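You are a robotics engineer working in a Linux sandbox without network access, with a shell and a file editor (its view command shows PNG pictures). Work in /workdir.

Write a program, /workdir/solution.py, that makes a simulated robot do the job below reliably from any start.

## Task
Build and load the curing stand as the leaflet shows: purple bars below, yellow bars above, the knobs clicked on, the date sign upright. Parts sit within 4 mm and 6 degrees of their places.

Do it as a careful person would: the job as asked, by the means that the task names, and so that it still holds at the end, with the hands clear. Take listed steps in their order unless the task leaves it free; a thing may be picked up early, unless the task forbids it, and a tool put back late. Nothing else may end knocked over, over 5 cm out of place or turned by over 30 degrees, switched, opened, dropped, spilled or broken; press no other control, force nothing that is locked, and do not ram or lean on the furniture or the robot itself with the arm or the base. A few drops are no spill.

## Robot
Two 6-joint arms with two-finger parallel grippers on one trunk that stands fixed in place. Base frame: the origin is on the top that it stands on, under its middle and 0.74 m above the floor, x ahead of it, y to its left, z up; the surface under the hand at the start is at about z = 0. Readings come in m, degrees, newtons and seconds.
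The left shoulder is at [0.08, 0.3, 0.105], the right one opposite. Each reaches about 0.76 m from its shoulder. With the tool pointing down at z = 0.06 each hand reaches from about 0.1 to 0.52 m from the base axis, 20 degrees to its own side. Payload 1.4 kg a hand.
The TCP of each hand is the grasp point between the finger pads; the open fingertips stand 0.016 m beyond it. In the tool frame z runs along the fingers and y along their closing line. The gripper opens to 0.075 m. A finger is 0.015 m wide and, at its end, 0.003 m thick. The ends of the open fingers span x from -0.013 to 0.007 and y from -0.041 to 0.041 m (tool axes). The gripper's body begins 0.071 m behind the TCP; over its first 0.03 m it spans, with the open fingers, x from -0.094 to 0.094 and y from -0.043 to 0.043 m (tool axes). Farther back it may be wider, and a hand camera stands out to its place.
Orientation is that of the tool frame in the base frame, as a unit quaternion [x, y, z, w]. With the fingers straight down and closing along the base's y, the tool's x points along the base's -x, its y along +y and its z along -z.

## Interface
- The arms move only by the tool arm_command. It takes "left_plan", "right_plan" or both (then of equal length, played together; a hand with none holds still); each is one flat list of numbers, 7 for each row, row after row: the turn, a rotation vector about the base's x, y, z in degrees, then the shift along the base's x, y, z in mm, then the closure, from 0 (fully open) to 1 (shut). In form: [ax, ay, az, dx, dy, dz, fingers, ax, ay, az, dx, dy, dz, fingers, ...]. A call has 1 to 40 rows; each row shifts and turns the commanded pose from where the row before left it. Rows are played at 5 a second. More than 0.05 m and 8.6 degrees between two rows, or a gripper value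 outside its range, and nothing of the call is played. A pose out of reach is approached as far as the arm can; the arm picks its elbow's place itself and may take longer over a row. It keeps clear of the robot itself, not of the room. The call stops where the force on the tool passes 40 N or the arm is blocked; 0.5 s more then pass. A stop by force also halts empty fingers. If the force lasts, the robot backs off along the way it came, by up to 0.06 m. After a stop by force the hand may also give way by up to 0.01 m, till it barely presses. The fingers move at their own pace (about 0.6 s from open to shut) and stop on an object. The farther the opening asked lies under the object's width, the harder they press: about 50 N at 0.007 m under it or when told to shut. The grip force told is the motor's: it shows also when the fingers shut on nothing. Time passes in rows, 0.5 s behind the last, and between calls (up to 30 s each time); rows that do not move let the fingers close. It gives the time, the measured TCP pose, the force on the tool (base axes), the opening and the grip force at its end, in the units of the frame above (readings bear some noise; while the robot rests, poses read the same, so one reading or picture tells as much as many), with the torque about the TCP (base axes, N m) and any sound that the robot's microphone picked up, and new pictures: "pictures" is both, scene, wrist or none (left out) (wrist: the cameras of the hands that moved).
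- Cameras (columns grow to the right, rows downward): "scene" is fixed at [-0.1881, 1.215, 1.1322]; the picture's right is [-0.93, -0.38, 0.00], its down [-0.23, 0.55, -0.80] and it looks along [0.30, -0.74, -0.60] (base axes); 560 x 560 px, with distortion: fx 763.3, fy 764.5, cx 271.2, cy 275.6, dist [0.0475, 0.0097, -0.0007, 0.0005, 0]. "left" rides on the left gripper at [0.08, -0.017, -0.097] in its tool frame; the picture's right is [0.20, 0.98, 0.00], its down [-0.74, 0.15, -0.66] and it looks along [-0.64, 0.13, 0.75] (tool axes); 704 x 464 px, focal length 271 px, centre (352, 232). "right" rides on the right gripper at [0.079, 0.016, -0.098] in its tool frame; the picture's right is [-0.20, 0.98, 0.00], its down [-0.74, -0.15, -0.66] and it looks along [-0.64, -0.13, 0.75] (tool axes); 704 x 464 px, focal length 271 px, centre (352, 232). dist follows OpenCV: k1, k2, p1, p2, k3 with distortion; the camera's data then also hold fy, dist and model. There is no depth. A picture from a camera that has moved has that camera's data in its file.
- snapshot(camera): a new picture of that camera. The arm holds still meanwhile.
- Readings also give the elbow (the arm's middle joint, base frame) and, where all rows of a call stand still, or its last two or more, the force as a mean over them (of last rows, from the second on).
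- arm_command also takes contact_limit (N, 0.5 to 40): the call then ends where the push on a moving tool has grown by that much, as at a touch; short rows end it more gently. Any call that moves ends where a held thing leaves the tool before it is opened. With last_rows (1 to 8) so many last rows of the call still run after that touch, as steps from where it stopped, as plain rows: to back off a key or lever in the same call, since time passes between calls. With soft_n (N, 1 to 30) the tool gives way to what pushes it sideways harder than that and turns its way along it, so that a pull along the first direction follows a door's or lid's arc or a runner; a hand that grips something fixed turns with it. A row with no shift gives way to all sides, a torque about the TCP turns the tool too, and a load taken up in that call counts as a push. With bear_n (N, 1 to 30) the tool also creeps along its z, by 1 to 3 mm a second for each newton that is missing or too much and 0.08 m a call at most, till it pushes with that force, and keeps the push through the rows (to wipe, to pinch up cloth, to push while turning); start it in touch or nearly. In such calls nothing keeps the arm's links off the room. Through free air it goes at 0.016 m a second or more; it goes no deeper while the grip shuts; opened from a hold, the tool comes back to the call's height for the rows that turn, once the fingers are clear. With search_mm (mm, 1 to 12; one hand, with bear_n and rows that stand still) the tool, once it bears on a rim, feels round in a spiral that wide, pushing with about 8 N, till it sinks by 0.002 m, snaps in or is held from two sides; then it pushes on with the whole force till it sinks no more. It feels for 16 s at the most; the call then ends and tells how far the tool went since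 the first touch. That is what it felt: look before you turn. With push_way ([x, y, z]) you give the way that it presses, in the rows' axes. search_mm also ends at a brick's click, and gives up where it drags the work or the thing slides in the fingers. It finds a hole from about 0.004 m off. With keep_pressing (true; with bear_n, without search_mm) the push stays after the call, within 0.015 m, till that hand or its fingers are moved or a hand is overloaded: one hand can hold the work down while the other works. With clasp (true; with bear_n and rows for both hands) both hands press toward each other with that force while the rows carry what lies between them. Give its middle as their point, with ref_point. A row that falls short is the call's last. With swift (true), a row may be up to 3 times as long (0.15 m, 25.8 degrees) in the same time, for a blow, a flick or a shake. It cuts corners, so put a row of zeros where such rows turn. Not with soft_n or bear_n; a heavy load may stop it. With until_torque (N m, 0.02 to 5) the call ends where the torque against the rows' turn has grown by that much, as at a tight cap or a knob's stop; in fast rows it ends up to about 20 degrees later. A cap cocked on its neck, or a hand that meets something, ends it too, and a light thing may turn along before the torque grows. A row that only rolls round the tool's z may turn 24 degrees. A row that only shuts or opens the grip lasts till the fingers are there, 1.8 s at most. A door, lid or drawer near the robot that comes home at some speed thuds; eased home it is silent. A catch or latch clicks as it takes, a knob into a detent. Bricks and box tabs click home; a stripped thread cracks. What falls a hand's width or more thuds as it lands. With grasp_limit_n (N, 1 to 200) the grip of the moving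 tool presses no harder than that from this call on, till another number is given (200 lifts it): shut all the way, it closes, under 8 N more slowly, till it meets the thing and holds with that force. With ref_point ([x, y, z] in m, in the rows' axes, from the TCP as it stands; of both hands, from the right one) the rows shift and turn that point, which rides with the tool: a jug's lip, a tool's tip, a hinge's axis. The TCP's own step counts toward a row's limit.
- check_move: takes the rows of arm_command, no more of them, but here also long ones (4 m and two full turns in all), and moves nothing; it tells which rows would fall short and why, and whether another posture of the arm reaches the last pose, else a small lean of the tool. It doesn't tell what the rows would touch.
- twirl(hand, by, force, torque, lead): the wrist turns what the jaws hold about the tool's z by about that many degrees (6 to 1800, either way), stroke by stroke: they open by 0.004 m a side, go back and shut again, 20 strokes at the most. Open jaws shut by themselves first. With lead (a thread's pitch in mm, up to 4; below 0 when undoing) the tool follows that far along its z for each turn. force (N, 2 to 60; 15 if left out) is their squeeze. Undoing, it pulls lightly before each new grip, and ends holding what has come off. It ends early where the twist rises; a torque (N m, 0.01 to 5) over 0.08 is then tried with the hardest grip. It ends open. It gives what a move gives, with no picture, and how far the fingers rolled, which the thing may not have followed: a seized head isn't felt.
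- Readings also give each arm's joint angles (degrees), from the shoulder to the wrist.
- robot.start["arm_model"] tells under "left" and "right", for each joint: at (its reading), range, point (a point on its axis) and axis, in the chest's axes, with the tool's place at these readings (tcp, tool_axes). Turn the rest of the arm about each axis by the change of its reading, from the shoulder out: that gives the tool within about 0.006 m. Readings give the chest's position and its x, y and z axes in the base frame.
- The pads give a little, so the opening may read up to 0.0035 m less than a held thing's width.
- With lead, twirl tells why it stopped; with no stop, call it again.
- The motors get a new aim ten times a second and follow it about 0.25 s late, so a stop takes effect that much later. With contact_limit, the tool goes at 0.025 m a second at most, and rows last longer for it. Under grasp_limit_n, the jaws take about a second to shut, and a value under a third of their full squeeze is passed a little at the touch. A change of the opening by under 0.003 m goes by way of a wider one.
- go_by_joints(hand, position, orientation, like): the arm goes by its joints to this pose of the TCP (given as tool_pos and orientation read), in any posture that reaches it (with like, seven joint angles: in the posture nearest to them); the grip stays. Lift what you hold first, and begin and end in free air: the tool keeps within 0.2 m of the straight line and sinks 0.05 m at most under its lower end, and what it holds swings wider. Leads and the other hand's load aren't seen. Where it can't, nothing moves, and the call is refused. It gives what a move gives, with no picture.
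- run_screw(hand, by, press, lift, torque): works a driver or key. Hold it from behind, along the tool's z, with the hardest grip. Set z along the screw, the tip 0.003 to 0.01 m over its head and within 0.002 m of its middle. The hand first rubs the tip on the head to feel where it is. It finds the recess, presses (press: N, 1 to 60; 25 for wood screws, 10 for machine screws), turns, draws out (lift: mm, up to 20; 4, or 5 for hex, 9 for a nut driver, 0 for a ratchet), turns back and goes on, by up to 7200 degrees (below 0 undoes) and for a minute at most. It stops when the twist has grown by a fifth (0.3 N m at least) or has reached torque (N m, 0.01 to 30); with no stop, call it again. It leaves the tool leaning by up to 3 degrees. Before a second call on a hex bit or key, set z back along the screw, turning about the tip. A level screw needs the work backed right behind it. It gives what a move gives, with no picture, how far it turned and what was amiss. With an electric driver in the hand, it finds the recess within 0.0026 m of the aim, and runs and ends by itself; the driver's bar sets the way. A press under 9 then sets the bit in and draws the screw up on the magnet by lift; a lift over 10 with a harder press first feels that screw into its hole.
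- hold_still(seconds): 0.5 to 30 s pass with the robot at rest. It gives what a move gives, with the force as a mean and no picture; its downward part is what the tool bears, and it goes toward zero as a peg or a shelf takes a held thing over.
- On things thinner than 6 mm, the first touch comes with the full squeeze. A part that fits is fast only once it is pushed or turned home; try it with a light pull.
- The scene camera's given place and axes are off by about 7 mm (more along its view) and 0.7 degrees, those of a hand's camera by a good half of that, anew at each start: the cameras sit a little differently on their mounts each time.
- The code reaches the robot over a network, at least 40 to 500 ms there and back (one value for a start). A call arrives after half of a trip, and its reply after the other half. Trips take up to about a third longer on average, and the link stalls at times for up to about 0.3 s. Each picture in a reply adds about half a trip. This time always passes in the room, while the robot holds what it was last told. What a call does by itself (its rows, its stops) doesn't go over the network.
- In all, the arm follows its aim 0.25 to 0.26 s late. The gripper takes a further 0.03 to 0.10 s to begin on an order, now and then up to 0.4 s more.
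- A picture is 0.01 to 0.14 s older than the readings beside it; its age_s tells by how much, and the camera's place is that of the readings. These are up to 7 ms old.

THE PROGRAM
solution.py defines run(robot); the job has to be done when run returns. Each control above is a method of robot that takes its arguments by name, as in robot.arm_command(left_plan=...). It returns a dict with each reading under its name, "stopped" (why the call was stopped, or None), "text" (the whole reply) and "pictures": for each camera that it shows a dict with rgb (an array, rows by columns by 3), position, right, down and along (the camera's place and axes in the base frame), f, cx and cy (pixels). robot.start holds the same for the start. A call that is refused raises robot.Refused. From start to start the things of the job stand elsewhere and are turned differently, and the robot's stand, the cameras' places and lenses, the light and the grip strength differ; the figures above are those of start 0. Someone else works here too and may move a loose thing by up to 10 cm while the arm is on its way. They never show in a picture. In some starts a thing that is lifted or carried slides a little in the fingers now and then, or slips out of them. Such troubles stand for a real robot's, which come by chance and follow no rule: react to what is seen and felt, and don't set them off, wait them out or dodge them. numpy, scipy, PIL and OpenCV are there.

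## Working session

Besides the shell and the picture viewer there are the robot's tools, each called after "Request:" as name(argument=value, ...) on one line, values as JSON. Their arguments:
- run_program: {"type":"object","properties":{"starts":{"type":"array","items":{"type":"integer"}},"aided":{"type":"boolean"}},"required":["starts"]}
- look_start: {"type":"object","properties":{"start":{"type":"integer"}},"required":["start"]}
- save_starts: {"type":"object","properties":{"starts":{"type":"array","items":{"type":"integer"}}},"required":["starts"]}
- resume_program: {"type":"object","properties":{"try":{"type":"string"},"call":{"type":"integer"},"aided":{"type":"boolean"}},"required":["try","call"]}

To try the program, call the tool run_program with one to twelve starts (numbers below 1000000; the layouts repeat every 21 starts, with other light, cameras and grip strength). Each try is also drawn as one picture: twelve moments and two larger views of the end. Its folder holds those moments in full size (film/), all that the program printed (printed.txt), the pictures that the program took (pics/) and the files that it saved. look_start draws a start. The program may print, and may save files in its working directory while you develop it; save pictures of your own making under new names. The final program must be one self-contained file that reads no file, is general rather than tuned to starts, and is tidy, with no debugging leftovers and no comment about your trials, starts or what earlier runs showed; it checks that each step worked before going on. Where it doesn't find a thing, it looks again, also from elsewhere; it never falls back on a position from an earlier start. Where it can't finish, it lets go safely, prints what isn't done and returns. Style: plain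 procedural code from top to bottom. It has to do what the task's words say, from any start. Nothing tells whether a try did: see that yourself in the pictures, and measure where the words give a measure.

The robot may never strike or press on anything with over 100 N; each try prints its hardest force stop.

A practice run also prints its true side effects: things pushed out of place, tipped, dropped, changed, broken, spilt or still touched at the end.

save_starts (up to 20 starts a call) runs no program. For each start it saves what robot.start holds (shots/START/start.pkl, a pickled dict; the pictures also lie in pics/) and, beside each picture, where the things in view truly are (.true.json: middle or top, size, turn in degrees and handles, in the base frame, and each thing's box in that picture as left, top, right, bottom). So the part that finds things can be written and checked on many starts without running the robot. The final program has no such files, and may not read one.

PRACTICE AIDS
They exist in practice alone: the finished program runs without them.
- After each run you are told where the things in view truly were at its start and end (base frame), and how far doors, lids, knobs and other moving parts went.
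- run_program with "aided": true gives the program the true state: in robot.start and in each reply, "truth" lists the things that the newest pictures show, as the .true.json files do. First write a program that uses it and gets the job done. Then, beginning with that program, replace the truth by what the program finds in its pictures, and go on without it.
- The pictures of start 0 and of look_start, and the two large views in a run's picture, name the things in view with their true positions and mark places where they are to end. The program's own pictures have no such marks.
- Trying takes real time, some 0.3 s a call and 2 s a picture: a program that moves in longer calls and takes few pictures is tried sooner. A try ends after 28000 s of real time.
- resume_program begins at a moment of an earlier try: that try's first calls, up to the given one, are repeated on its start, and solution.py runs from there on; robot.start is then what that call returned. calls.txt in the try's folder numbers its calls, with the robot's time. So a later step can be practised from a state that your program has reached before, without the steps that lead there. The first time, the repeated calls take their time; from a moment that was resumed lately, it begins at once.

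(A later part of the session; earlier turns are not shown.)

```bash
cd /workdir; cat src/s5*; cat src/s6*
```

```text
from s4_cal import *


# ---------------------------------------------------------------- finding things

CELL = 0.004
GROUND = np.stack(np.meshgrid(np.arange(-0.08, 0.68, CELL), np.arange(-1.0, 0.8, CELL), [0.0], indexing="ij"), -1)[:, :, 0]
STANDING = shift(0, 0, 0.0296)
# The ways in which a thing can rest on the table; the first is the one that it is laid out in.
BAR_RESTS = [STANDING, shift(0, 0, 0.0122) @ turn(X, 90), shift(0, 0, 0.0441) @ turn(Y, 90)]
RESTS = {"purple": BAR_RESTS, "yellow": BAR_RESTS, "leaflet": [turn(Y, 30)], "post": [shift(-0.063, 0, 0.01) @ turn(Y, 90)],
         "knob": [np.eye(4), shift(-0.011, 0, 0.0115) @ turn(Y, 90), shift(0, 0, 0.0227) @ turn(Y, 180)]}
YAWS = {"base": np.arange(0, 360, 5), "post": np.arange(0, 360, 6), "knob": np.arange(0, 360, 30), "leaflet": [-3, 0, 3]}
COLOURED = ("purple", "yellow", "knob")


def from_above(views, kind, heights, known):
    """For each height, a map of how like the kind's material the spots look, where no known thing hides or mimics them."""
    total = np.zeros((len(heights),) + GROUND.shape[:2] + (2,), np.float32)
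    alike = [thing for thing in known if kind not in COLOURED or thing["kind"] in (kind, "leaflet")]
    for view in views:
        free = view["open"] & np.isinf(depth_map(view, alike))
        sight = np.where(free, depth_map(view, known if kind in COLOURED else []), 0)
        layers = np.dstack([likeness(view, kind), np.minimum(sight, 9)])
        for k, z in enumerate(heights):
            spots = GROUND + [0, 0, z]
            like, reach = cv2.split(cv2.remap(layers, project(view, spots).astype(np.float32), None, cv2.INTER_NEAREST))
            seen = np.linalg.norm(spots - view["C"][:3, 3], axis=-1) < reach
            total[k] += np.dstack([like * seen, seen])
    return total[..., 0] / (total[..., 1] + 0.2)


def filling(kind, T, spots):
    """Weights that count the spots inside the thing for it, and those close round it against it."""
    gap = gaps(spots.reshape(-1, 3), dict(kind=kind, T=T)).reshape(spots.shape[:-1])
    inside, round_it = gap < 0, (gap > 0.003) & (gap < 0.013)
    return (inside / inside.sum() - 0.7 * round_it / round_it.sum()).astype(np.float32)


def likely_poses(views, kind, rest, known, count, where):
    """The poses at which the thing's shape best fills a patch of its colour, with their scores."""
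    corners = apply(rest, np.vstack(SHAPES[kind]["solids"]))
    heights = min(corners[:, Z].max(), 0.11) * np.array([0.15, 0.45, 0.62, 0.9])
    maps = from_above(views, kind, heights, known)
    steps = CELL * np.arange(-(n := int(np.linalg.norm(corners[:, :2], axis=1).max() / CELL) + 4), n + 1)
    template = filling(kind, rest, np.stack(np.meshgrid(steps, steps, heights, indexing="ij"), -1))
    yaws, scores = YAWS.get(kind, np.arange(0, 180, 6)), []
    for yaw in yaws:
        turned = cv2.warpAffine(template, cv2.getRotationMatrix2D((n, n), float(yaw), 1), template.shape[:2])
        scores.append(sum(cv2.filter2D(layer, -1, turned[..., k], borderType=cv2.BORDER_CONSTANT) for k, layer in enumerate(maps)))
    best = np.max(scores, 0) * where
    i, j = np.nonzero((best >= cv2.dilate(best, np.ones((7, 7)))) & (best > 0.08))
    order = np.argsort(-best[i, j])[:count]
    return [(best[i, j], shift(*GROUND[i, j]) @ turn(Z, yaws[np.argmax([s[i, j] for s in scores])]) @ rest) for i, j in zip(i[order], j[order])]


def likely_tumbles(views, kind, known, where):
    """Poses in any attitude, also on top of other things, at which the shape best fills a volume of its colour."""
    volume = np.moveaxis(from_above(views, kind, np.arange(0, 0.23, 1.5 * CELL), known), 0, -1)
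    corners = np.vstack(SHAPES[kind]["solids"])
    middle, half = (corners.max(0) + corners.min(0)) / 2, np.ptp(corners, axis=0) / 2
    spots = RANDOM.uniform(-half - 0.013, half + 0.013, (600, 3))
    weights, cell = filling(kind, shift(*-middle), spots), CELL * np.array([1, 1, 1.5])
    smooth = ndimage.gaussian_filter(volume, half.min() / cell) - 0.7 * ndimage.gaussian_filter(volume, half.max() / cell)
    smooth *= where[..., None]
    peaks = np.argwhere((smooth == ndimage.maximum_filter(smooth, 9)) & (smooth > 0.08))
    poses = []
    for peak in sorted(peaks, key=lambda peak: -smooth[tuple(peak)])[:4] * 3:
        best = shift(*(GROUND[0, 0] + peak * cell))[None]
        for scale in (9, 0.5, 0.3, 0.2, 0.1):
            tries = shift(*RANDOM.normal(size=(3, 1000)) * min(scale, 0.5) * half.max() * 0.6)
            tries[:, :3, :3] = Rotation.from_rotvec(scale * RANDOM.normal(size=(1000, 3))).as_matrix()
            tries = np.vstack([best, best[RANDOM.integers(len(best), size=1000)] @ tries])
            cells = np.moveaxis((apply(tries, spots) - GROUND[0, 0]) / cell, -1, 0)
            score = ndimage.map_coordinates(volume, cells, order=0) @ weights
            best = tries[np.argsort(-score)[:8]]
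        poses.append((score.max() * where[tuple(peak[:2])], best[0] @ shift(*-middle)))
    return poses


def overlap(thing, other):
    return (gaps(apply(thing["T"], SHAPES[thing["kind"]]["points"][::5] * 0.9), other) < 0).mean() > 0.05


def contents(thing):
    """The single things that a found thing consists of."""
    if thing["kind"] == "holder":
        return [thing, dict(kind="sign", T=thing["T"] @ shift(0, 0, 0.008), on="holder")]
    if thing["kind"] == "full rack":
        return [dict(thing, kind="rack")] + [dict(kind="post", T=thing["T"] @ shift(x / 1000, 0, 0.006), on="rack") for x in RACK_HOLES]
    return [thing]


def on_table(views, kind, count, known, rests=1, where=True):
    """Candidates for things of that kind that rest on the table besides the known ones."""
    tries = []
    for rest in RESTS.get(kind, [np.eye(4)])[:rests]:
        for score, T in likely_poses(views, kind, rest, known, count + 4, where):
            tries.append(dict(kind=kind, T=T, score=score))
            fit(views, tries[-1], spread(0.01, 2 if kind in ("base", "deck") else 6, 6, 0.01), known)
            if kind == "holder":
                tries[-1]["match"] = (tries[-1]["match"] + agreement(views, contents(tries[-1])[1], known + tries[-1:])[0]) / 2
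    return tries


def tumbled(views, kind, known, where):
    """Candidates for a thing of that kind that has fallen and lies anyhow."""
    tries = [dict(kind=kind, T=T, score=score, tumbled=True) for score, T in likely_tumbles(views, kind, known, where)]
    for thing in tries:
        fit(views, thing, spread(8, 8, 5, 5), known)
        fit(views, thing, spread(3, 3, 2, 2), known)
        if kind in ("post", "knob"):
            thing["T"] = thing["T"] @ turn(Z, np.degrees(np.arctan2(thing["T"][Z, Y], thing["T"][Z, X])))
    return [thing for thing in tries if not any(overlap(thing, other) for other in known)]


def find(views, kind, count, known, where=True):
    """The likeliest so many things of that kind that stand on the table besides the known ones."""
    found, tries = [], on_table(views, kind, count, known, where=where)
    while len(found) < count and tries:
        best = max(tries, key=lambda thing: thing["score"] * thing["match"])
        found.append(best)
        tries = [thing for thing in tries if thing is not best and not overlap(thing, best)]
    for thing in found:
        fit(views, thing, spread(0.01, 3, 3, 0.01), known + found)
    return found


def leaflet_line(pairs):
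    """The cells along the foot of the leaning leaflets, from the spots on them that two views show."""
    feet = [np.zeros(0)]
    for a, b, uv_a, uv_b in pairs:
        ray_a, ray_b, line = rays(a, uv_a), rays(b, uv_b), b["C"][:3, 3] - a["C"][:3, 3]
        normal = np.cross(ray_a, ray_b)
        spots = a["C"][:3, 3] + ray_a * ((np.cross(line, ray_b) * normal).sum(1) / (normal**2).sum(1))[:, None]
        feet.append((spots @ [1, 0, -np.tan(np.radians(30))])[(spots[:, Z] > 0.03) & (spots[:, Z] < 0.3)])
    votes = (np.abs(np.concatenate(feet) - GROUND[:, :1, X]) < 0.008).sum(1) * (GROUND[:, 0, X] > 0.4)
    return np.abs(GROUND[..., X] - GROUND[votes.argmax(), 0, X]) < 0.015


def map_clutter(views, known):
    """For each cell, how far it is from the wooden things on the table that are no part of the job."""
    wood = from_above(views, "clutter", [0.02, 0.045], known).min(0) > 0.55
    for thing in known:
        wood[wood] = gaps(GROUND[wood] + [0, 0, 0.02], thing) > (0.1 if thing["kind"] == "leaflet" else 0.02)
    _, labels, stats, _ = cv2.connectedComponentsWithStats(wood.astype(np.uint8))
    wood &= stats[labels, cv2.CC_STAT_AREA] > 60
    return CELL * (cv2.distanceTransform((~wood).astype(np.uint8), cv2.DIST_L2, 5) - 1)
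from s5_find import *


# ---------------------------------------------------------------- keeping clear

THINGS = []
STRUCK = {hand: [] for hand in SIDE}  # postures in which a move has failed; two strikes rule one out
CLUTTER = np.ones(GROUND.shape[:2])
CLUTTER_TOP = 0.1
OPEN = 0.075
FAR = 0.04  # gaps wider than this are not told apart
PARKED = np.array([-45.0, -22, 90, 75, 90, 0])
# Balls (x, y, z, radius) that fill one finger, and the rest of the left hand with its camera.
FINGER_BALLS = np.array([[x, y, z, r] for z, back, outer, r in
                         ((15.5, -2.6, 1.8, 1), (6, -11.4, 3.1, 1), (-3, -19, 5, 1), (-13, -28, 6.5, 2), (-25, -38, 11.5, 2),
                          (-37, -47, 16.5, 3), (-50, -58, 22, 3), (-66, -88, 22, 5))
                         for x in np.linspace(back + 1, 6, 2 + int(-back / 14)) for y in (0, outer - 1)]) / 1000
HAND_BALLS = np.array([[x, y, -79, 15] for x in np.linspace(-82, -5, 5) for y in (-31, -10, 10, 31)]
                      + [[-44, 0, z, r] for z, r in ((-110, 33), (-135, 33), (-165, 40))]
                      + [[x, -x / 6, -116, 13] for x in (0, 20, 40, 60)] + [[90, -18, -112, 22]]) / 1000
# Balls along the arm, in the frames of the elbow, the forearm's end and the wrist.
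LINK_BALLS = [np.array(balls) / 1000 for balls in ([[0, 0, z, 46] for z in (-110, -55, 0)],
                                                   [[x, 0, 0, 42] for x in (-220, -165, -110, -55, 0)],
                                                   [[0, 0, 35, 38], [68, 0, 3, 46]])]


def hand_balls(hand, tool, width, load):
    """Middles and radii of balls that fill the hand and its load."""
    balls = np.vstack([FINGER_BALLS, FINGER_BALLS * [1, -1, 1, 1], HAND_BALLS * [1, SIDE[hand], 1, 1]])
    if load:
        points = apply(load["grip"], SHAPES[load["kind"]]["points"][::4])
        balls = np.vstack([balls, np.c_[points, np.zeros(len(points))]])
    sides = np.r_[np.repeat([0.5, -0.5], len(FINGER_BALLS)), np.zeros(len(balls) - 2 * len(FINGER_BALLS))]
    return apply(tool, balls[:, :3] + np.multiply.outer(width, np.outer(sides, [0, 1, 0]))), balls[:, 3]


def without(*left_out):
    return [thing for thing in THINGS if not any(thing is skip for skip in left_out)]


def obstacles(hand, *left_out):
    other = "left" if hand == "right" else "right"
    parked = dict(kind="parked arm", T=FOOT[other] @ turn(Z, PARKED[0] * SENSE[other][0]))
    return without(*left_out) + [parked]


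def free_space(points, radii, things):
    """The gap that each ball leaves to the things and the clutter."""
    radii = np.broadcast_to(radii, points.shape[:-1])
    cells = np.clip(np.rint((points[..., :2] - GROUND[0, 0, :2]) / CELL).astype(int), 0, np.array(CLUTTER.shape) - 1)
    gap = np.hypot(np.maximum(CLUTTER[cells[..., 0], cells[..., 1]], 0), np.maximum(points[..., Z] - CLUTTER_TOP, 0)) - radii
    x, y, z, reach = *np.moveaxis(points, -1, 0).copy(), radii + FAR
    for thing in things:
        corners = apply(thing["T"], np.vstack(SHAPES[thing["kind"]]["solids"]))
        low, high = corners.min(0), corners.max(0)
        near = (y > low[Y] - reach) & (y < high[Y] + reach) & (x > low[X] - reach) & (x < high[X] + reach) & (z < high[Z] + reach)
        if near.any():
            gap[near] = np.minimum(gap[near], gaps(points[near], thing) - radii[near])
    return np.minimum(gap, FAR)


def clearance(hand, q, width, things, load=None):
    """The least gap round the arm at joint angles q; the fingertips and the load may come close to the table."""
    frames = arm_frames(hand, q)
    points, radii = hand_balls(hand, frames[-1], width, load)
    from_elbow = apply(inv(frames[1]), points)
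    from_elbow[..., Z] -= np.clip(from_elbow[..., Z], -0.264, 0)
    to_upper_arm = np.linalg.norm(from_elbow, axis=-1) - radii - 0.045
    points = np.concatenate([points] + [apply(frame, balls[:, :3]) for frame, balls in zip(frames[1:], LINK_BALLS)], -2)
    radii = np.r_[radii, np.vstack(LINK_BALLS)[:, 3]]
    height = (points[..., Z] - radii) * np.where(radii < 0.0015, 5, 1)
    return np.minimum(np.minimum(free_space(points, radii, things), height).min(-1), to_upper_arm.min(-1))


def densify(hand, corners):
    """Joint angles along a path through these ones, a small step apart."""
    path = [corners[0]]
    for a, b in zip(corners, corners[1:]):
        count = 1 + int(np.abs((b - a) * [1.5, 1.5, 1.5, 1, 1, 0.5]).max() / 3)
        path += list(np.linspace(a, b, count + 1)[1:])


def find_path(hand, start, end, width, things, load=None):
    """A path of joint angles that keeps clear of the things, by way of raised postures where needed; or None."""
    ends = np.array([start, end])
    end_gaps, end_places = clearance(hand, ends, width, things, load), tool_of(hand, ends)[:, :3, 3]
    best, best_slack, raised = None, -1, ends.copy()
    raised[:, 1:5] = [-20, 85, 62, 90]
    for attempt in range(400):
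        share = np.full((2, 1), attempt / 5) if attempt < 6 else RANDOM.uniform(0, 1.1, (2, 6)) * RANDOM.uniform(0.3, 1, (2, 1))
        vias = ends + share * (raised - ends) + min(attempt // 12, 3) / 2 * RANDOM.normal(size=(2, 6)) * [8, 6, 6, 8, 10, 25]
        path = densify(hand, [start, *np.clip(vias, np.minimum(LOW + 6, ends), np.maximum(HIGH - 6, ends)), end])
        away = np.linalg.norm(tool_of(hand, path)[:, None, :3, 3] - end_places, axis=-1)
        gap, near_ends = clearance(hand, path, width, things, load), (end_gaps - 0.004 + 0.15 * away).min(1)
        slack = (gap - np.minimum(near_ends, 0.028)).min()
        if slack > best_slack and (gap > np.minimum(near_ends + 0.001, 0.005)).all():
            best, best_slack = path, slack
        if best_slack >= 0 or (attempt >= 60 and best is not None):
            break
    return best


# ---------------------------------------------------------------- grips and places

def grips(width, spots, leans, facing=np.eye(4), slant=0):
    """Grips across that width with the pads' ends at these spots of a part, leaning about the closing line.

    With a slant, the part is let go as deep in the slot as it goes at that angle, and drops the rest.
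    """
    release = shift(0, 0.0003, 0.012 - 0.00135 / np.tan(np.radians(slant))) @ turn(X, slant) if slant else np.eye(4)
    return [(width / 1000, abs(spot[X]) / 50 + slant / 6, release,
             shift(*np.array(spot) / 1000) @ facing @ turn(Y, -lean) @ DOWN @ shift(0, 0, -0.009)) for spot in spots for lean in leans]


def part(all_grips, same, entry, anchor, places, rise=0.045):
    """A kind of part: its grips, the turns that leave it the same, how deep it sits, on what, where, and how high it is lifted."""
    widths, costs, releases, poses = map(np.array, zip(*all_grips))
    return dict(widths=widths, costs=costs - costs.min(), releases=releases, grips=poses,
                same=same, entry=entry, anchor=anchor, places=places, rise=rise)


HALF_TURNS = turn(Z, np.array([0, 180]))
ALL_ROUND = turn(Z, np.arange(0, 360, 20))
BAR_TURNS = np.vstack([HALF_TURNS, HALF_TURNS @ turn(X, 180)])
BAR_GRIPS = (grips(24.4, [(0, 0, 8), (-22, 0, 8), (22, 0, 8)], range(-45, 46, 15)) + grips(24.4, [(0, 0, 16), (-22, 0, 16), (22, 0, 16)], (52, 60))
             + grips(59.2, [(0, 0, 0), (-18, 0, 0), (18, 0, 0)], range(-60, 61, 15), turn(X, 90)))
SIGN_GRIPS = [grip for slant in (11, 14, 17) for grip in grips(4, [(0, 0, 39), (-18, 0, 39), (18, 0, 39)], range(-40, 51, 10), slant=slant)]
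POCKETS = [shift(x, 0, 0) @ turn(Z, 90) @ STANDING for x in (-0.072, -0.024, 0.024, 0.072)]
HOLES = [shift(x / 1000, y / 1000, 0) for x, y in CORNERS]
# The leaflet's steps, in their order. The sign goes in aslant, so that the hand stays clear of the deck above it.
PARTS = {
    "purple": part(BAR_GRIPS, BAR_TURNS, 0.006, "base", shift(0, 0, 0.02) @ POCKETS),
    "post": part(grips(20, [(0, 0, 80)], range(-50, 91, 10)), ALL_ROUND, 0.014, "base", shift(0, 0, 0.006) @ HOLES),
    "deck": part(grips(24, [(x, y, 11) for x in (0, -48, 48) for y in (-40, 40)], range(-30, 31, 10)), HALF_TURNS, 0.024, "base",
                 [shift(0, 0, 0.108)], rise=0.036),
    "knob": part(grips(23, [(0, 0, 12)], range(-50, 61, 10)), ALL_ROUND, 0.012, "deck", shift(0, 0, 0.0124) @ HOLES),
    "yellow": part(BAR_GRIPS, BAR_TURNS, 0.006, "deck", shift(0, 0, 0.012) @ POCKETS),
    "sign": part(SIGN_GRIPS, HALF_TURNS, 0.012, "base", [shift(0, -0.074, 0.008)], rise=0.03),
}


def backed(tool, distance):
    """The tool's pose drawn back by that distance, as straight up as it goes without a push on the pads."""
    way = unit([0, 0, 1] - tool[..., Z, Y, None] * tool[..., :3, Y])
    return shift(*np.moveaxis(distance * way, -1, 0)) @ tool


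def rate_grips(hand, kind, T, things, spare=0.014, lift=up):
    """Ratings and tool poses for the part at pose T, by way of turning it and by grip; below 0 where one cannot be had."""
    tools = T @ PARTS[kind]["same"][:, None] @ PARTS[kind]["grips"]
    q = joints_of(hand, np.array([lift(tools, share * PARTS[kind]["rise"]) for share in (0.1, 0.5, 1)]))
    slack, strikes = room(hand, q).min(0), sum(np.abs(q[0] - posture).max(-1) < 5 for posture in STRUCK[hand])
    rating, ok = np.full(slack.shape, -1.0), (slack > 2) & (tools[..., Z, Z] < -0.3) & (np.abs(tools[..., Z, Y]) < 0.75) & (strikes < 2)
    if ok.any():
        grip = np.nonzero(ok)[1]
        gap = clearance(hand, q[:, ok], np.minimum(PARTS[kind]["widths"][grip] + spare, OPEN), things).min(0)
        strain = ramp(q[0, ok, 2], 65, 35) + ramp(q[0, ok, 0], 65, 90) + np.abs(q[0, ok, 4] - 90) / 90 + PARTS[kind]["costs"][grip]
        strain += (0.5 * (1 + tools[..., Z, Z]) + tools[..., Z, Y] ** 2 + 0.7 * strikes)[ok]
        eyes, mouth = (up(tools[ok], 0.02) @ ARMS[hand]["mount"])[:, :3, 3], up(T, PARTS[kind]["entry"] + 0.004).reshape(-1, 4, 4)[0, :3, 3]
        blind = np.any([hidden(mouth, eyes, thing, 0.002) for thing in things], axis=0)
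        rating[ok] = np.where(gap > 0.003, 5 + 2 * ramp(gap, 0.002, 0.012) + ramp(slack[ok], 3, 12) - strain - 0.7 * blind, -1)
    return rating, tools


def best_ways(hand, options):
    """For each grip, the best rating and its tool pose among these ratings and tool poses."""
    ratings, tools = (np.vstack(column) for column in zip(*options))
    return dict(hand=hand, ratings=ratings.max(0), tools=tools[ratings.argmax(0), np.arange(ratings.shape[1])])


def rate_picks(hand, thing):
    """The best way to take the thing with each grip. The shutting jaws may also turn a bar into line."""
    options = [rate_grips(hand, thing["kind"], thing["T"], obstacles(hand, thing), lift=backed)]
    for twist in (-15, 15, -25, 25, -35, 35, -45, 45) if thing["kind"] in ("purple", "yellow") and abs(thing["T"][Z, Z]) > 0.99 else ():
        T = moved(thing["T"], np.r_[0, 0, np.radians(twist), 0, 0, 0])
        if free_space(apply(T, BAR["points"]), 0, obstacles(hand, thing)).min() > 0.004:
            rating, tools = rate_grips(hand, thing["kind"], T, obstacles(hand), OPEN)
            options.append((rating * (0.7 - abs(twist) / 150), tools))
    return dict(best_ways(hand, options), thing=thing)


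def rate_puts(hand, thing, T, place=None):
    return dict(best_ways(hand, [rate_grips(hand, thing["kind"], T, obstacles(hand, thing))]), thing=thing, place=place)


def the(kind):
    return next(thing for thing in THINGS if thing["kind"] == kind)


def place_pose(kind, place):
    return the(PARTS[kind]["anchor"])["T"] @ PARTS[kind]["places"][place]


def free_places(kind):
    return sorted(set(range(len(PARTS[kind]["places"]))) - {thing.get("place") for thing in THINGS if thing["kind"] == kind})


def best_move(picks, puts, chance=0.0):
    """The best pair of a pick and a put with the same hand and grip; chance shuffles the ratings."""
    best = dict(rating=0)
    for pick in picks:
        for put in puts:
            both = pick["ratings"] + put["ratings"] + RANDOM.uniform(0, chance, len(put["ratings"]))
            rating = both * (np.minimum(pick["ratings"], put["ratings"]) > 0) * (pick["hand"] == put["hand"])
            k = rating.argmax()
            if rating[k] > best["rating"]:
                best = dict(rating=rating[k], hand=pick["hand"], thing=pick["thing"], place=put["place"],
                            grip=k, take=pick["tools"][k], put=put["tools"][k])
    return best


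def table_spots(thing):
    """How both hands could set the thing down on free spots of the table, in each way that it can rest."""
    spots = np.random.default_rng(1).uniform([0.08, -0.55, 0], [0.52, 0.55, 360], (400, 3))
    poses = [shift(x, y, 0) @ turn(Z, yaw) @ rest for x, y, yaw in spots for rest in RESTS.get(thing["kind"], [np.eye(4)])]
    free = [T for T in poses if free_space(apply(T, SHAPES[thing["kind"]]["points"][::3]), 0, without(thing)).min() > 0.018]
    return [[rate_puts(hand, thing, T) for hand in SIDE] for T in free]


def plan_relay(picks, puts, spots, chance):
    """A move to the spot on the table from where the fewest further moves lead to a place."""
    for _ in range(3):
        merged = [dict(put, ratings=np.max([other["ratings"] for other in puts if other["hand"] == put["hand"]], 0)) for put in puts[:2]]
        puts = [dict(way, ratings=np.minimum(way["ratings"], onward / 2)) for ways in spots
                if (onward := best_move(ways, merged)["rating"]) > 0 for way in ways]
        if (move := best_move(picks, puts, chance))["rating"] > 0:
            break
    return move


def rate_places(thing):
    """How both hands could set the thing in the free places on which nothing else lies."""
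    kind, loose = thing["kind"], [other for other in without(thing) if other["kind"] in PARTS and "place" not in other]
    return [rate_puts(hand, thing, place_pose(kind, place) @ PARTS[kind]["releases"], place) for place in free_places(kind) for hand in SIDE
            if not any(overlap(dict(kind=kind, T=place_pose(kind, place)), other) for other in loose)]


def plan_move(kind, chance):
    """The next move for a part of that kind, fallen ones first: to a free place if one grip can do that, else to a better spot."""
    loose = [thing for thing in THINGS if thing["kind"] == kind and "place" not in thing]
    for group in ([thing for thing in loose if thing.get("tumbled")], loose):
        options = [(thing, [rate_picks(hand, thing) for hand in SIDE], rate_places(thing)) for thing in group]
        move = max((best_move(picks, puts, chance) for _, picks, puts in options), key=lambda move: move["rating"], default=dict(rating=0))
        for thing, picks, puts in options:
            if move["rating"] == 0 and max(pick["ratings"].max() for pick in picks) > 0:
                move = plan_relay(picks, puts, table_spots(thing), chance)
        if move["rating"] > 0:
            return move
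    raise RuntimeError(f"no hand can move a {kind} part" if loose else f"no loose {kind} part is in sight")
```

```bash
cd /workdir; cat src/s7*; cat src/s8*
```

```text
from s6_plan import *


# ---------------------------------------------------------------- moving

STIFFNESS = np.radians([80, 80, 80, 10, 10, 10])  # N m for each degree between a joint and its aim
# Friction holds each joint short of its aim; a dying wobble of the aim lets the joints settle on it.
SWAY = np.array([1, -1, 1, 1, 1, 1])
WOBBLE = np.outer([0.9, -0.9, 0.9, -0.9, 0.8, -0.8, 0.7, -0.7, 0.6, -0.6, 0.5, -0.5, 0.4, -0.4, 0.3, -0.3, 0], SWAY)


def note(reply):
    for hand, arm in ARMS.items():
        arm.update(read=told_joints(reply, hand), width=reply[hand + "_gripper_width"])
        arm["heard"] = arm.get("heard", "") + str(reply.get("heard") or "")
    return reply


def take_stock(reply, hand):
    """Takes the hand's pose in this reply for its commanded pose."""
    note(reply)
    ARMS[hand].update(command=told_tool(reply, hand), aim=told_joints(reply, hand), droop=np.zeros(6))


def joints_now(hand):
    return true_joints(hand, ARMS[hand]["read"])


def tool_now(hand):
    return tool_of(hand, joints_now(hand))


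def row_of(step, opening):
    return [*np.degrees(step[:3]), *(1000 * step[3:]), 1 - opening / OPEN]


def in_reach(robot, hand, tool):
    """Asks the robot whether the arm gets to that pose, with some room to spare, without meeting its body."""
    goal = read_joints(hand, joints_of(hand, tool))
    raised = np.r_[goal[0], PARKED[1:5], goal[5]]
    aims = np.vstack([np.linspace(ARMS[hand]["aim"], raised, 8)[1:], np.linspace(raised, goal, 4)[1:], goal + 1.3 * SWAY, goal - 1.3 * SWAY])
    poses = tool_of(hand, aims, told=True)
    rows = [row_of(step_between(A, B), 0.05) for A, B in zip([ARMS[hand]["command"], *poses], poses)]
    text = robot.check_move(**{hand + "_plan": np.ravel(rows).tolist()})["text"]
    dbg('  reach', text[:200]) if 'every row' not in text else None
    return not any(f"{len(rows) - k} (row" in text for k in range(3))


def send(robot, hand, aims, opening=None, picture=False):
    """Plays a row for each of these joint readings, with the jaws told to take that opening."""
    arm, aims, rows = ARMS[hand], np.array(aims), []
    if np.isnan(aims).any():
        raise RuntimeError("a pose is out of reach")
    arm.update(aim=aims[-1], opening=arm["opening"] if opening is None else opening)
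    stretch = np.minimum(7.2 * np.exp((34.6 - aims[:, 2]) / 9), 10)  # a nearly straight arm falls short
    for pose in tool_of(hand, aims + np.outer(stretch, [0, 0.55, -1, 0.55, 0, 0]), told=True):
        step, arm["command"] = step_between(arm["command"], pose), pose
        count = 1 + int(max(np.linalg.norm(step[:3]) / np.radians(8), np.linalg.norm(step[3:]) / 0.045))
        rows += [row_of(step / count, arm["opening"])] * count
    for first in range(0, len(rows), 40):
        plan = {hand + "_plan": np.ravel(rows[first:first + 40]).tolist()}
        reply = note(robot.arm_command(**plan, pictures="wrist" if picture else "none"))
        if reply["stopped"] or "out of reach" in reply["text"]:
            take_stock(reply, hand)
            raise RuntimeError(f"the {hand} arm was stopped: {reply['stopped'] or 'a pose is out of reach'}")
    return reply


def paced(hand, path, speed=1.0):
    """Aims along a path of true joint angles, slow at both ends."""
    if np.isnan(path).any():
        raise RuntimeError("a pose is out of reach")
    path = np.vstack([ARMS[hand]["aim"], read_joints(hand, path[1:])])
    tools = tool_of(hand, path, told=True)
    steps = np.array([step_between(A, B) for A, B in zip(tools, tools[1:])])
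    cost = np.maximum(np.linalg.norm(steps[:, :3], axis=1) / np.radians(5), np.linalg.norm(steps[:, 3:], axis=1) / 0.028)
    along = np.r_[0, np.cumsum(cost + 1e-6)] / speed
    marks = along[-1] * (1 - np.cos(np.linspace(0, np.pi, int(1.55 * along[-1]) + 3)[1:])) / 2
    return np.array([np.interp(marks, along, column) for column in path.T]).T


def slide(robot, hand, goal):
    """Moves the tool slowly and straight to the goal."""
    start = tool_now(hand)
    step = step_between(start, goal)
    line = joints_of(hand, np.array([moved(start, share * step) for share in np.linspace(0, 1, 6)]))
    send(robot, hand, paced(hand, line + ARMS[hand]["droop"], 0.4))


def travel(robot, hand, goal, opening=None, load=None):
    """Takes the arm, and the load in its hand, round the things to these true joint angles."""
    if np.isnan(goal).any():
        raise RuntimeError("a pose is out of reach")
    path = find_path(hand, joints_now(hand), goal, max(ARMS[hand]["width"], opening or 0), obstacles(hand, load), load)
    if path is None:
        raise RuntimeError(f"the {hand} arm finds no way")
    ARMS[hand].update(droop=np.zeros(6), hover=0)
    send(robot, hand, paced(hand, path), opening)
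    ARMS[hand]["hover"] = tool_of(hand, goal)[Z, 3]


def settle(robot, hand, goal, within=0.0009):
    """Brings the tool onto a goal that is close by, and learns how far the arm droops there."""
    arm, wanted = ARMS[hand], read_joints(hand, joints_of(hand, goal))
    for _ in range(4):
        send(robot, hand, wanted + arm["droop"] + WOBBLE)
        miss = step_between(tool_now(hand), goal)
        if np.linalg.norm(miss[3:]) < within:
            break
        arm["droop"] = np.clip(arm["droop"] + 0.65 * np.clip(wanted - arm["read"], -1.5, 1.5), -3, 3)
    dbg('  settle', _, miss[3:] * 1e3, np.degrees(miss[:3]), 'droop', arm['droop'], 'q', arm['read'].round())
    return np.linalg.norm(miss[3:])


def ease(robot, hand, goal, pace=0.002, circle=0.0, force=0.0):
    """Goes straight to the goal, wobbling and circling, and there pushes down with that force; gives the height left."""
    start = tool_now(hand)
    step = step_between(start, goal)
    count = 3 + int(np.linalg.norm(step[3:]) / pace)
    rows = np.arange(1, count + 8)
    poses = [moved(start, min(k / count, 1) * step + size * np.r_[0, 0, 5 * np.sin(0.6 * k), np.cos(k), np.sin(k), 0])
             for k, size in zip(rows, circle * ramp(rows, 0, 3) * ramp(rows, count + 4, count))]
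    q = joints_of(hand, np.array(poses))
    sink = (goal[Z, 3] - tool_of(hand, q[-1] + 0.01 * np.eye(6))[:, Z, 3]) / np.radians(0.01)
    aims = read_joints(hand, q) + ARMS[hand]["droop"] + np.outer(ramp(rows, count - 1, count + 5), force * sink / STIFFNESS)
    reply = send(robot, hand, aims + np.outer(0.6 * (-1) ** rows * (rows < rows[-1]), SWAY))
    dbg('  ease', force, circle * 1e3, step_between(goal, tool_now(hand))[3:] * 1e3, np.degrees(step_between(goal, tool_now(hand))[:3]), 'F', np.array(reply[hand + '_ft_force']), reply.get('heard', ''))
    return tool_now(hand)[Z, 3] - goal[Z, 3]


def relax(robot, hand):
    """Takes the push off by aiming at where the arm is."""
    aim, read = ARMS[hand]["aim"], ARMS[hand]["read"]
    send(robot, hand, np.linspace(aim, read, 3 + int(np.abs(aim - read).max() / 3))[1:])


def back_out(robot, hand):
    """Draws the tool back up to the height at which it last hung in free air."""
    height = ARMS[hand]["hover"] - tool_now(hand)[Z, 3]
    if height > 0.008:
        slide(robot, hand, backed(tool_now(hand), height))


def set_jaws(robot, hand, opening):
    send(robot, hand, [ARMS[hand]["aim"]] * 3, opening)


def look(robot, hand):
    return make_view(send(robot, hand, [ARMS[hand]["aim"]], picture=True), hand)


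def park(robot, hand):
    if np.abs(ARMS[hand]["aim"] - PARKED).max() > 3:
        travel(robot, hand, true_joints(hand, PARKED))
from s7_move import *


# ---------------------------------------------------------------- the survey

# Joint readings from which a hand camera overlooks its side of the table, and the jaws' opening for each.
SURVEY = [([-19, -26, 81, 80, 120, -73], OPEN), ([-27, -7, 105, 74, 132, -101], 0), ([-98, -20, 86, 73, 84, 97], 0),
          ([-88, -13, 110, 77, 56, 104], 0), ([-18, -10, 97, 77, 55, 104], 0), ([12, -2, 100, 78, 57, 94], 0),
          ([45, -15, 97, 76, 90, 0], OPEN), ([55, -12, 100, 76, 118, -95], 0)]
LAID_OUT = {"purple": 4, "knob": 4, "full rack": 1, "base": 1, "deck": 1, "yellow": 4, "holder": 1}
WANTED = {"base": 1, "deck": 1, "purple": 4, "yellow": 4, "knob": 4, "holder": 1, "sign": 1, "post": 4, "rack": 1}
LOST = []  # things that have dropped or are not where they were, with their last poses
SURE = 0.62  # the least agreement with which a thing counts as found


def swing_to(robot, hand, read, opening=None):
    """Moves high over the table, straight to these joint readings."""
    send(robot, hand, paced(hand, densify(hand, [joints_now(hand), true_joints(hand, np.array(read, float))])), opening)


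def raise_hands(robot):
    """Draws both hands straight up from between the things and parks them."""
    for hand, arm in ARMS.items():
        take_stock(robot.start, hand)
        arm.update(opening=OPEN, load=None, hover=0, mount=inv(arm["command"]) @ told_camera(robot.start["pictures"][hand]))
    for hand, arm in ARMS.items():
        start = arm["command"]
        x, y, _ = start[:3, 3] - FOOT[hand][:3, 3]
        outward = turn(Z, np.degrees(np.arctan2(y, x)))
        poses = [shift(*start[:2, 3], z) @ outward @ turn(Y, -lean) @ inv(outward) @ DOWN for z, lean in ((0.15, 6), (0.18, 13), (0.21, 20))]
        send(robot, hand, paced(hand, true_joints(hand, joints_of(hand, np.array([start] + poses), told=True)), 0.6))
        swing_to(robot, hand, PARKED)


def survey(robot):
    """Looks over the table with both hands, calibrates the arms on the pictures and finds all things."""
    views = []
    for hand in SIDE:
        for read, opening in SURVEY:
            swing_to(robot, hand, read, opening)
            views.append(look(robot, hand))
        swing_to(robot, hand, PARKED, OPEN)
        calibrate_mount(hand, views)
    for view in views:
        place_view(view)
    pairs = calibrate_by_features(views)
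    for calibrate_after in (("full rack", "deck", "holder"), ("holder",)):
        known, marks = find(views, "leaflet", 2, [], where=leaflet_line(pairs)), []
        for kind, count in LAID_OUT.items():
            marks += [thing for thing in find(views, kind, count, known + marks) if thing["match"] > 0.45]
            if kind in calibrate_after:
                calibrate_by_things(views, marks, pairs)
                marks = [thing for thing in marks if fit(views, thing, spread(0.01, 2, 4, 0.01), marks) > SURE - 0.1]
    known += [dict(kind="trunk", T=np.eye(4))] + [dict(kind="pedestal", T=arm["foot"]) for arm in ARMS.values()]
    dbg('survey', ' '.join('%s %.2f' % (t['kind'], t['match']) for t in marks))
    THINGS[:] = known + [single for thing in marks for single in contents(thing)]
    CLUTTER[:] = map_clutter(views, THINGS)


def missing(kind):
    return WANTED[kind] - sum(thing["kind"] == kind for thing in THINGS)


def with_riders(carrier):
    """The base, rack or holder and the parts that stand in it."""
    return [carrier] + [thing for thing in THINGS if thing.get("on") == carrier["kind"]]


def move_along(carrier, change):
    for thing in with_riders(carrier):
        thing["T"] = change @ thing["T"]


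def follow(views, carrier):
    """Fits the base, rack or holder with all that stands in it, and looks round for it if it has been moved."""
    group = with_riders(carrier)
    whole, others = dict(carrier, riders=[(thing["kind"], inv(carrier["T"]) @ thing["T"]) for thing in group[1:]]), without(*group)
    tries = [refit(views, whole, spread(0.01, 1, 3, 0.01), others)]
    if tries[0]["match"] < SURE + 0.1:
        near = np.linalg.norm(GROUND - carrier["T"][:3, 3], axis=-1) < 0.16
        for _, T in likely_poses(views, carrier["kind"], np.eye(4), others, 5, near):
            tries += [refit(views, dict(whole, T=T @ half), spread(0.01, 2, 5, 0.01), others) for half in HALF_TURNS]
    best = max(tries, key=lambda thing: thing["match"] + 0.05 * (thing is tries[0]))
    dbg('  follow', carrier['kind'], '%.2f %.2f' % (tries[0]['match'], best['match']), step_between(carrier['T'], best['T'])[3:] * 1e3)
    if best["match"] > 0.5:
        move_along(carrier, best["T"] @ inv(carrier["T"]))


def sits_in(thing, place):
    """Whether the part lies within the leaflet's measures of that place."""
    kind = thing["kind"]
    steps = np.array([step_between(thing["T"] @ same, place_pose(kind, place)) for same in PARTS[kind]["same"]])
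    turned = np.linalg.norm(steps[:, :2 if kind in ("post", "knob") else 3], axis=1)
    return ((turned < np.radians(5)) & (np.abs(steps[:, 3:]).max(1) < 0.0045)).any()


def seek(views, kind, lost):
    """Looks for one missing thing, above all near where such things were last, and adds it to the known ones."""
    where = np.max([np.exp(-((GROUND[..., :2] - thing["T"][:2, 3]) ** 2).sum(-1) / 0.45**2) for thing in lost] or [np.ones(GROUND.shape[:2])], 0)
    tries = on_table(views, kind, 1, THINGS, 3, where) + (tumbled(views, kind, THINGS, where) if kind in PARTS else [])
    rate = lambda thing: thing["match"] * thing["shown"] / (thing["shown"] + 25) + 0.3 * thing["score"] - 0.04 * thing.get("tumbled", 0)
    tries = [thing for thing in tries if thing["match"] > SURE and thing["shown"] > 50]
    dbg('  seek', kind, ' | '.join('%s%.2f s%.2f n%d %s z%.2f' % ('T' * t.get('tumbled', 0), t['match'], t['score'], t['shown'], (t['T'][:3, 3] * 1e3).round(), t['T'][2, 2]) for t in sorted(tries, key=rate)[::-1][:4]))
    best = max(tries, key=rate, default=None)
    unsure = [thing for thing in lost if thing["match"] > 0.3 and not any(thing is other for other in THINGS)]
    stayed = max(unsure, key=lambda thing: thing["match"], default=None)
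    if stayed and (best is None or best["match"] < stayed["match"] + 0.2 or overlap(stayed, best) and stayed["kind"] == "knob"):
        THINGS.append(stayed)
    elif best:
        dbg('  found', kind, best['T'][:3, 3] * 1e3, best['T'][:3, 2], truth(best))
        THINGS.extend(single for single in contents(best) if missing(single["kind"]))
        for place in free_places(kind) if kind in PARTS and kind != "knob" else ():
            if sits_in(best, place):
                best.update(T=place_pose(kind, place), place=place, on="base", tumbled=False)


def look_again(robot):
    """Looks over the table from other places, and finds again what is not where it was."""
    views = []
    for hand in SIDE:
        for read, _ in SURVEY:
            goal = true_joints(hand, read + RANDOM.uniform(-1, 1, 6) * [10, 4, 4, 5, 10, 10])
            if clearance(hand, goal, OPEN, obstacles(hand)) > 0.025:
                travel(robot, hand, goal, 0)
                views.append(look(robot, hand))
        park(robot, hand)
    for kind in ("base", "rack", "holder"):
        if not missing(kind):
            follow(views, the(kind))
    for thing in [thing for thing in THINGS if thing["kind"] in PARTS]:
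        seen = refit(views, thing, spread(0.3, 1, 1.5, 0.6), without(thing))
        if seen["match"] < SURE and seen["shown"] > 30 or "place" in thing and not sits_in(seen, thing["place"]):
            dbg('  doubt', thing['kind'], thing.get('place'), thing['T'][:3, 3] * 1e3, '%.2f %d' % (seen['match'], seen['shown']), step_between(thing['T'], seen['T'])[3:] * 1e3)
            LOST.append(dict(thing, match=agreement(views, thing, without(thing))[0]))
            thing["gone"] = True
        elif "on" not in thing:
            thing["T"] = seen["T"]
    THINGS[:] = [thing for thing in THINGS if "gone" not in thing]
    for kind in WANTED:
        for _ in range(missing(kind)):
            seek(views, kind, [thing for thing in LOST if thing["kind"] == kind])
    LOST[:] = [dict(thing, match=0) for thing in LOST if missing(thing["kind"])]
    CLUTTER[:] = map_clutter(views, THINGS)
```

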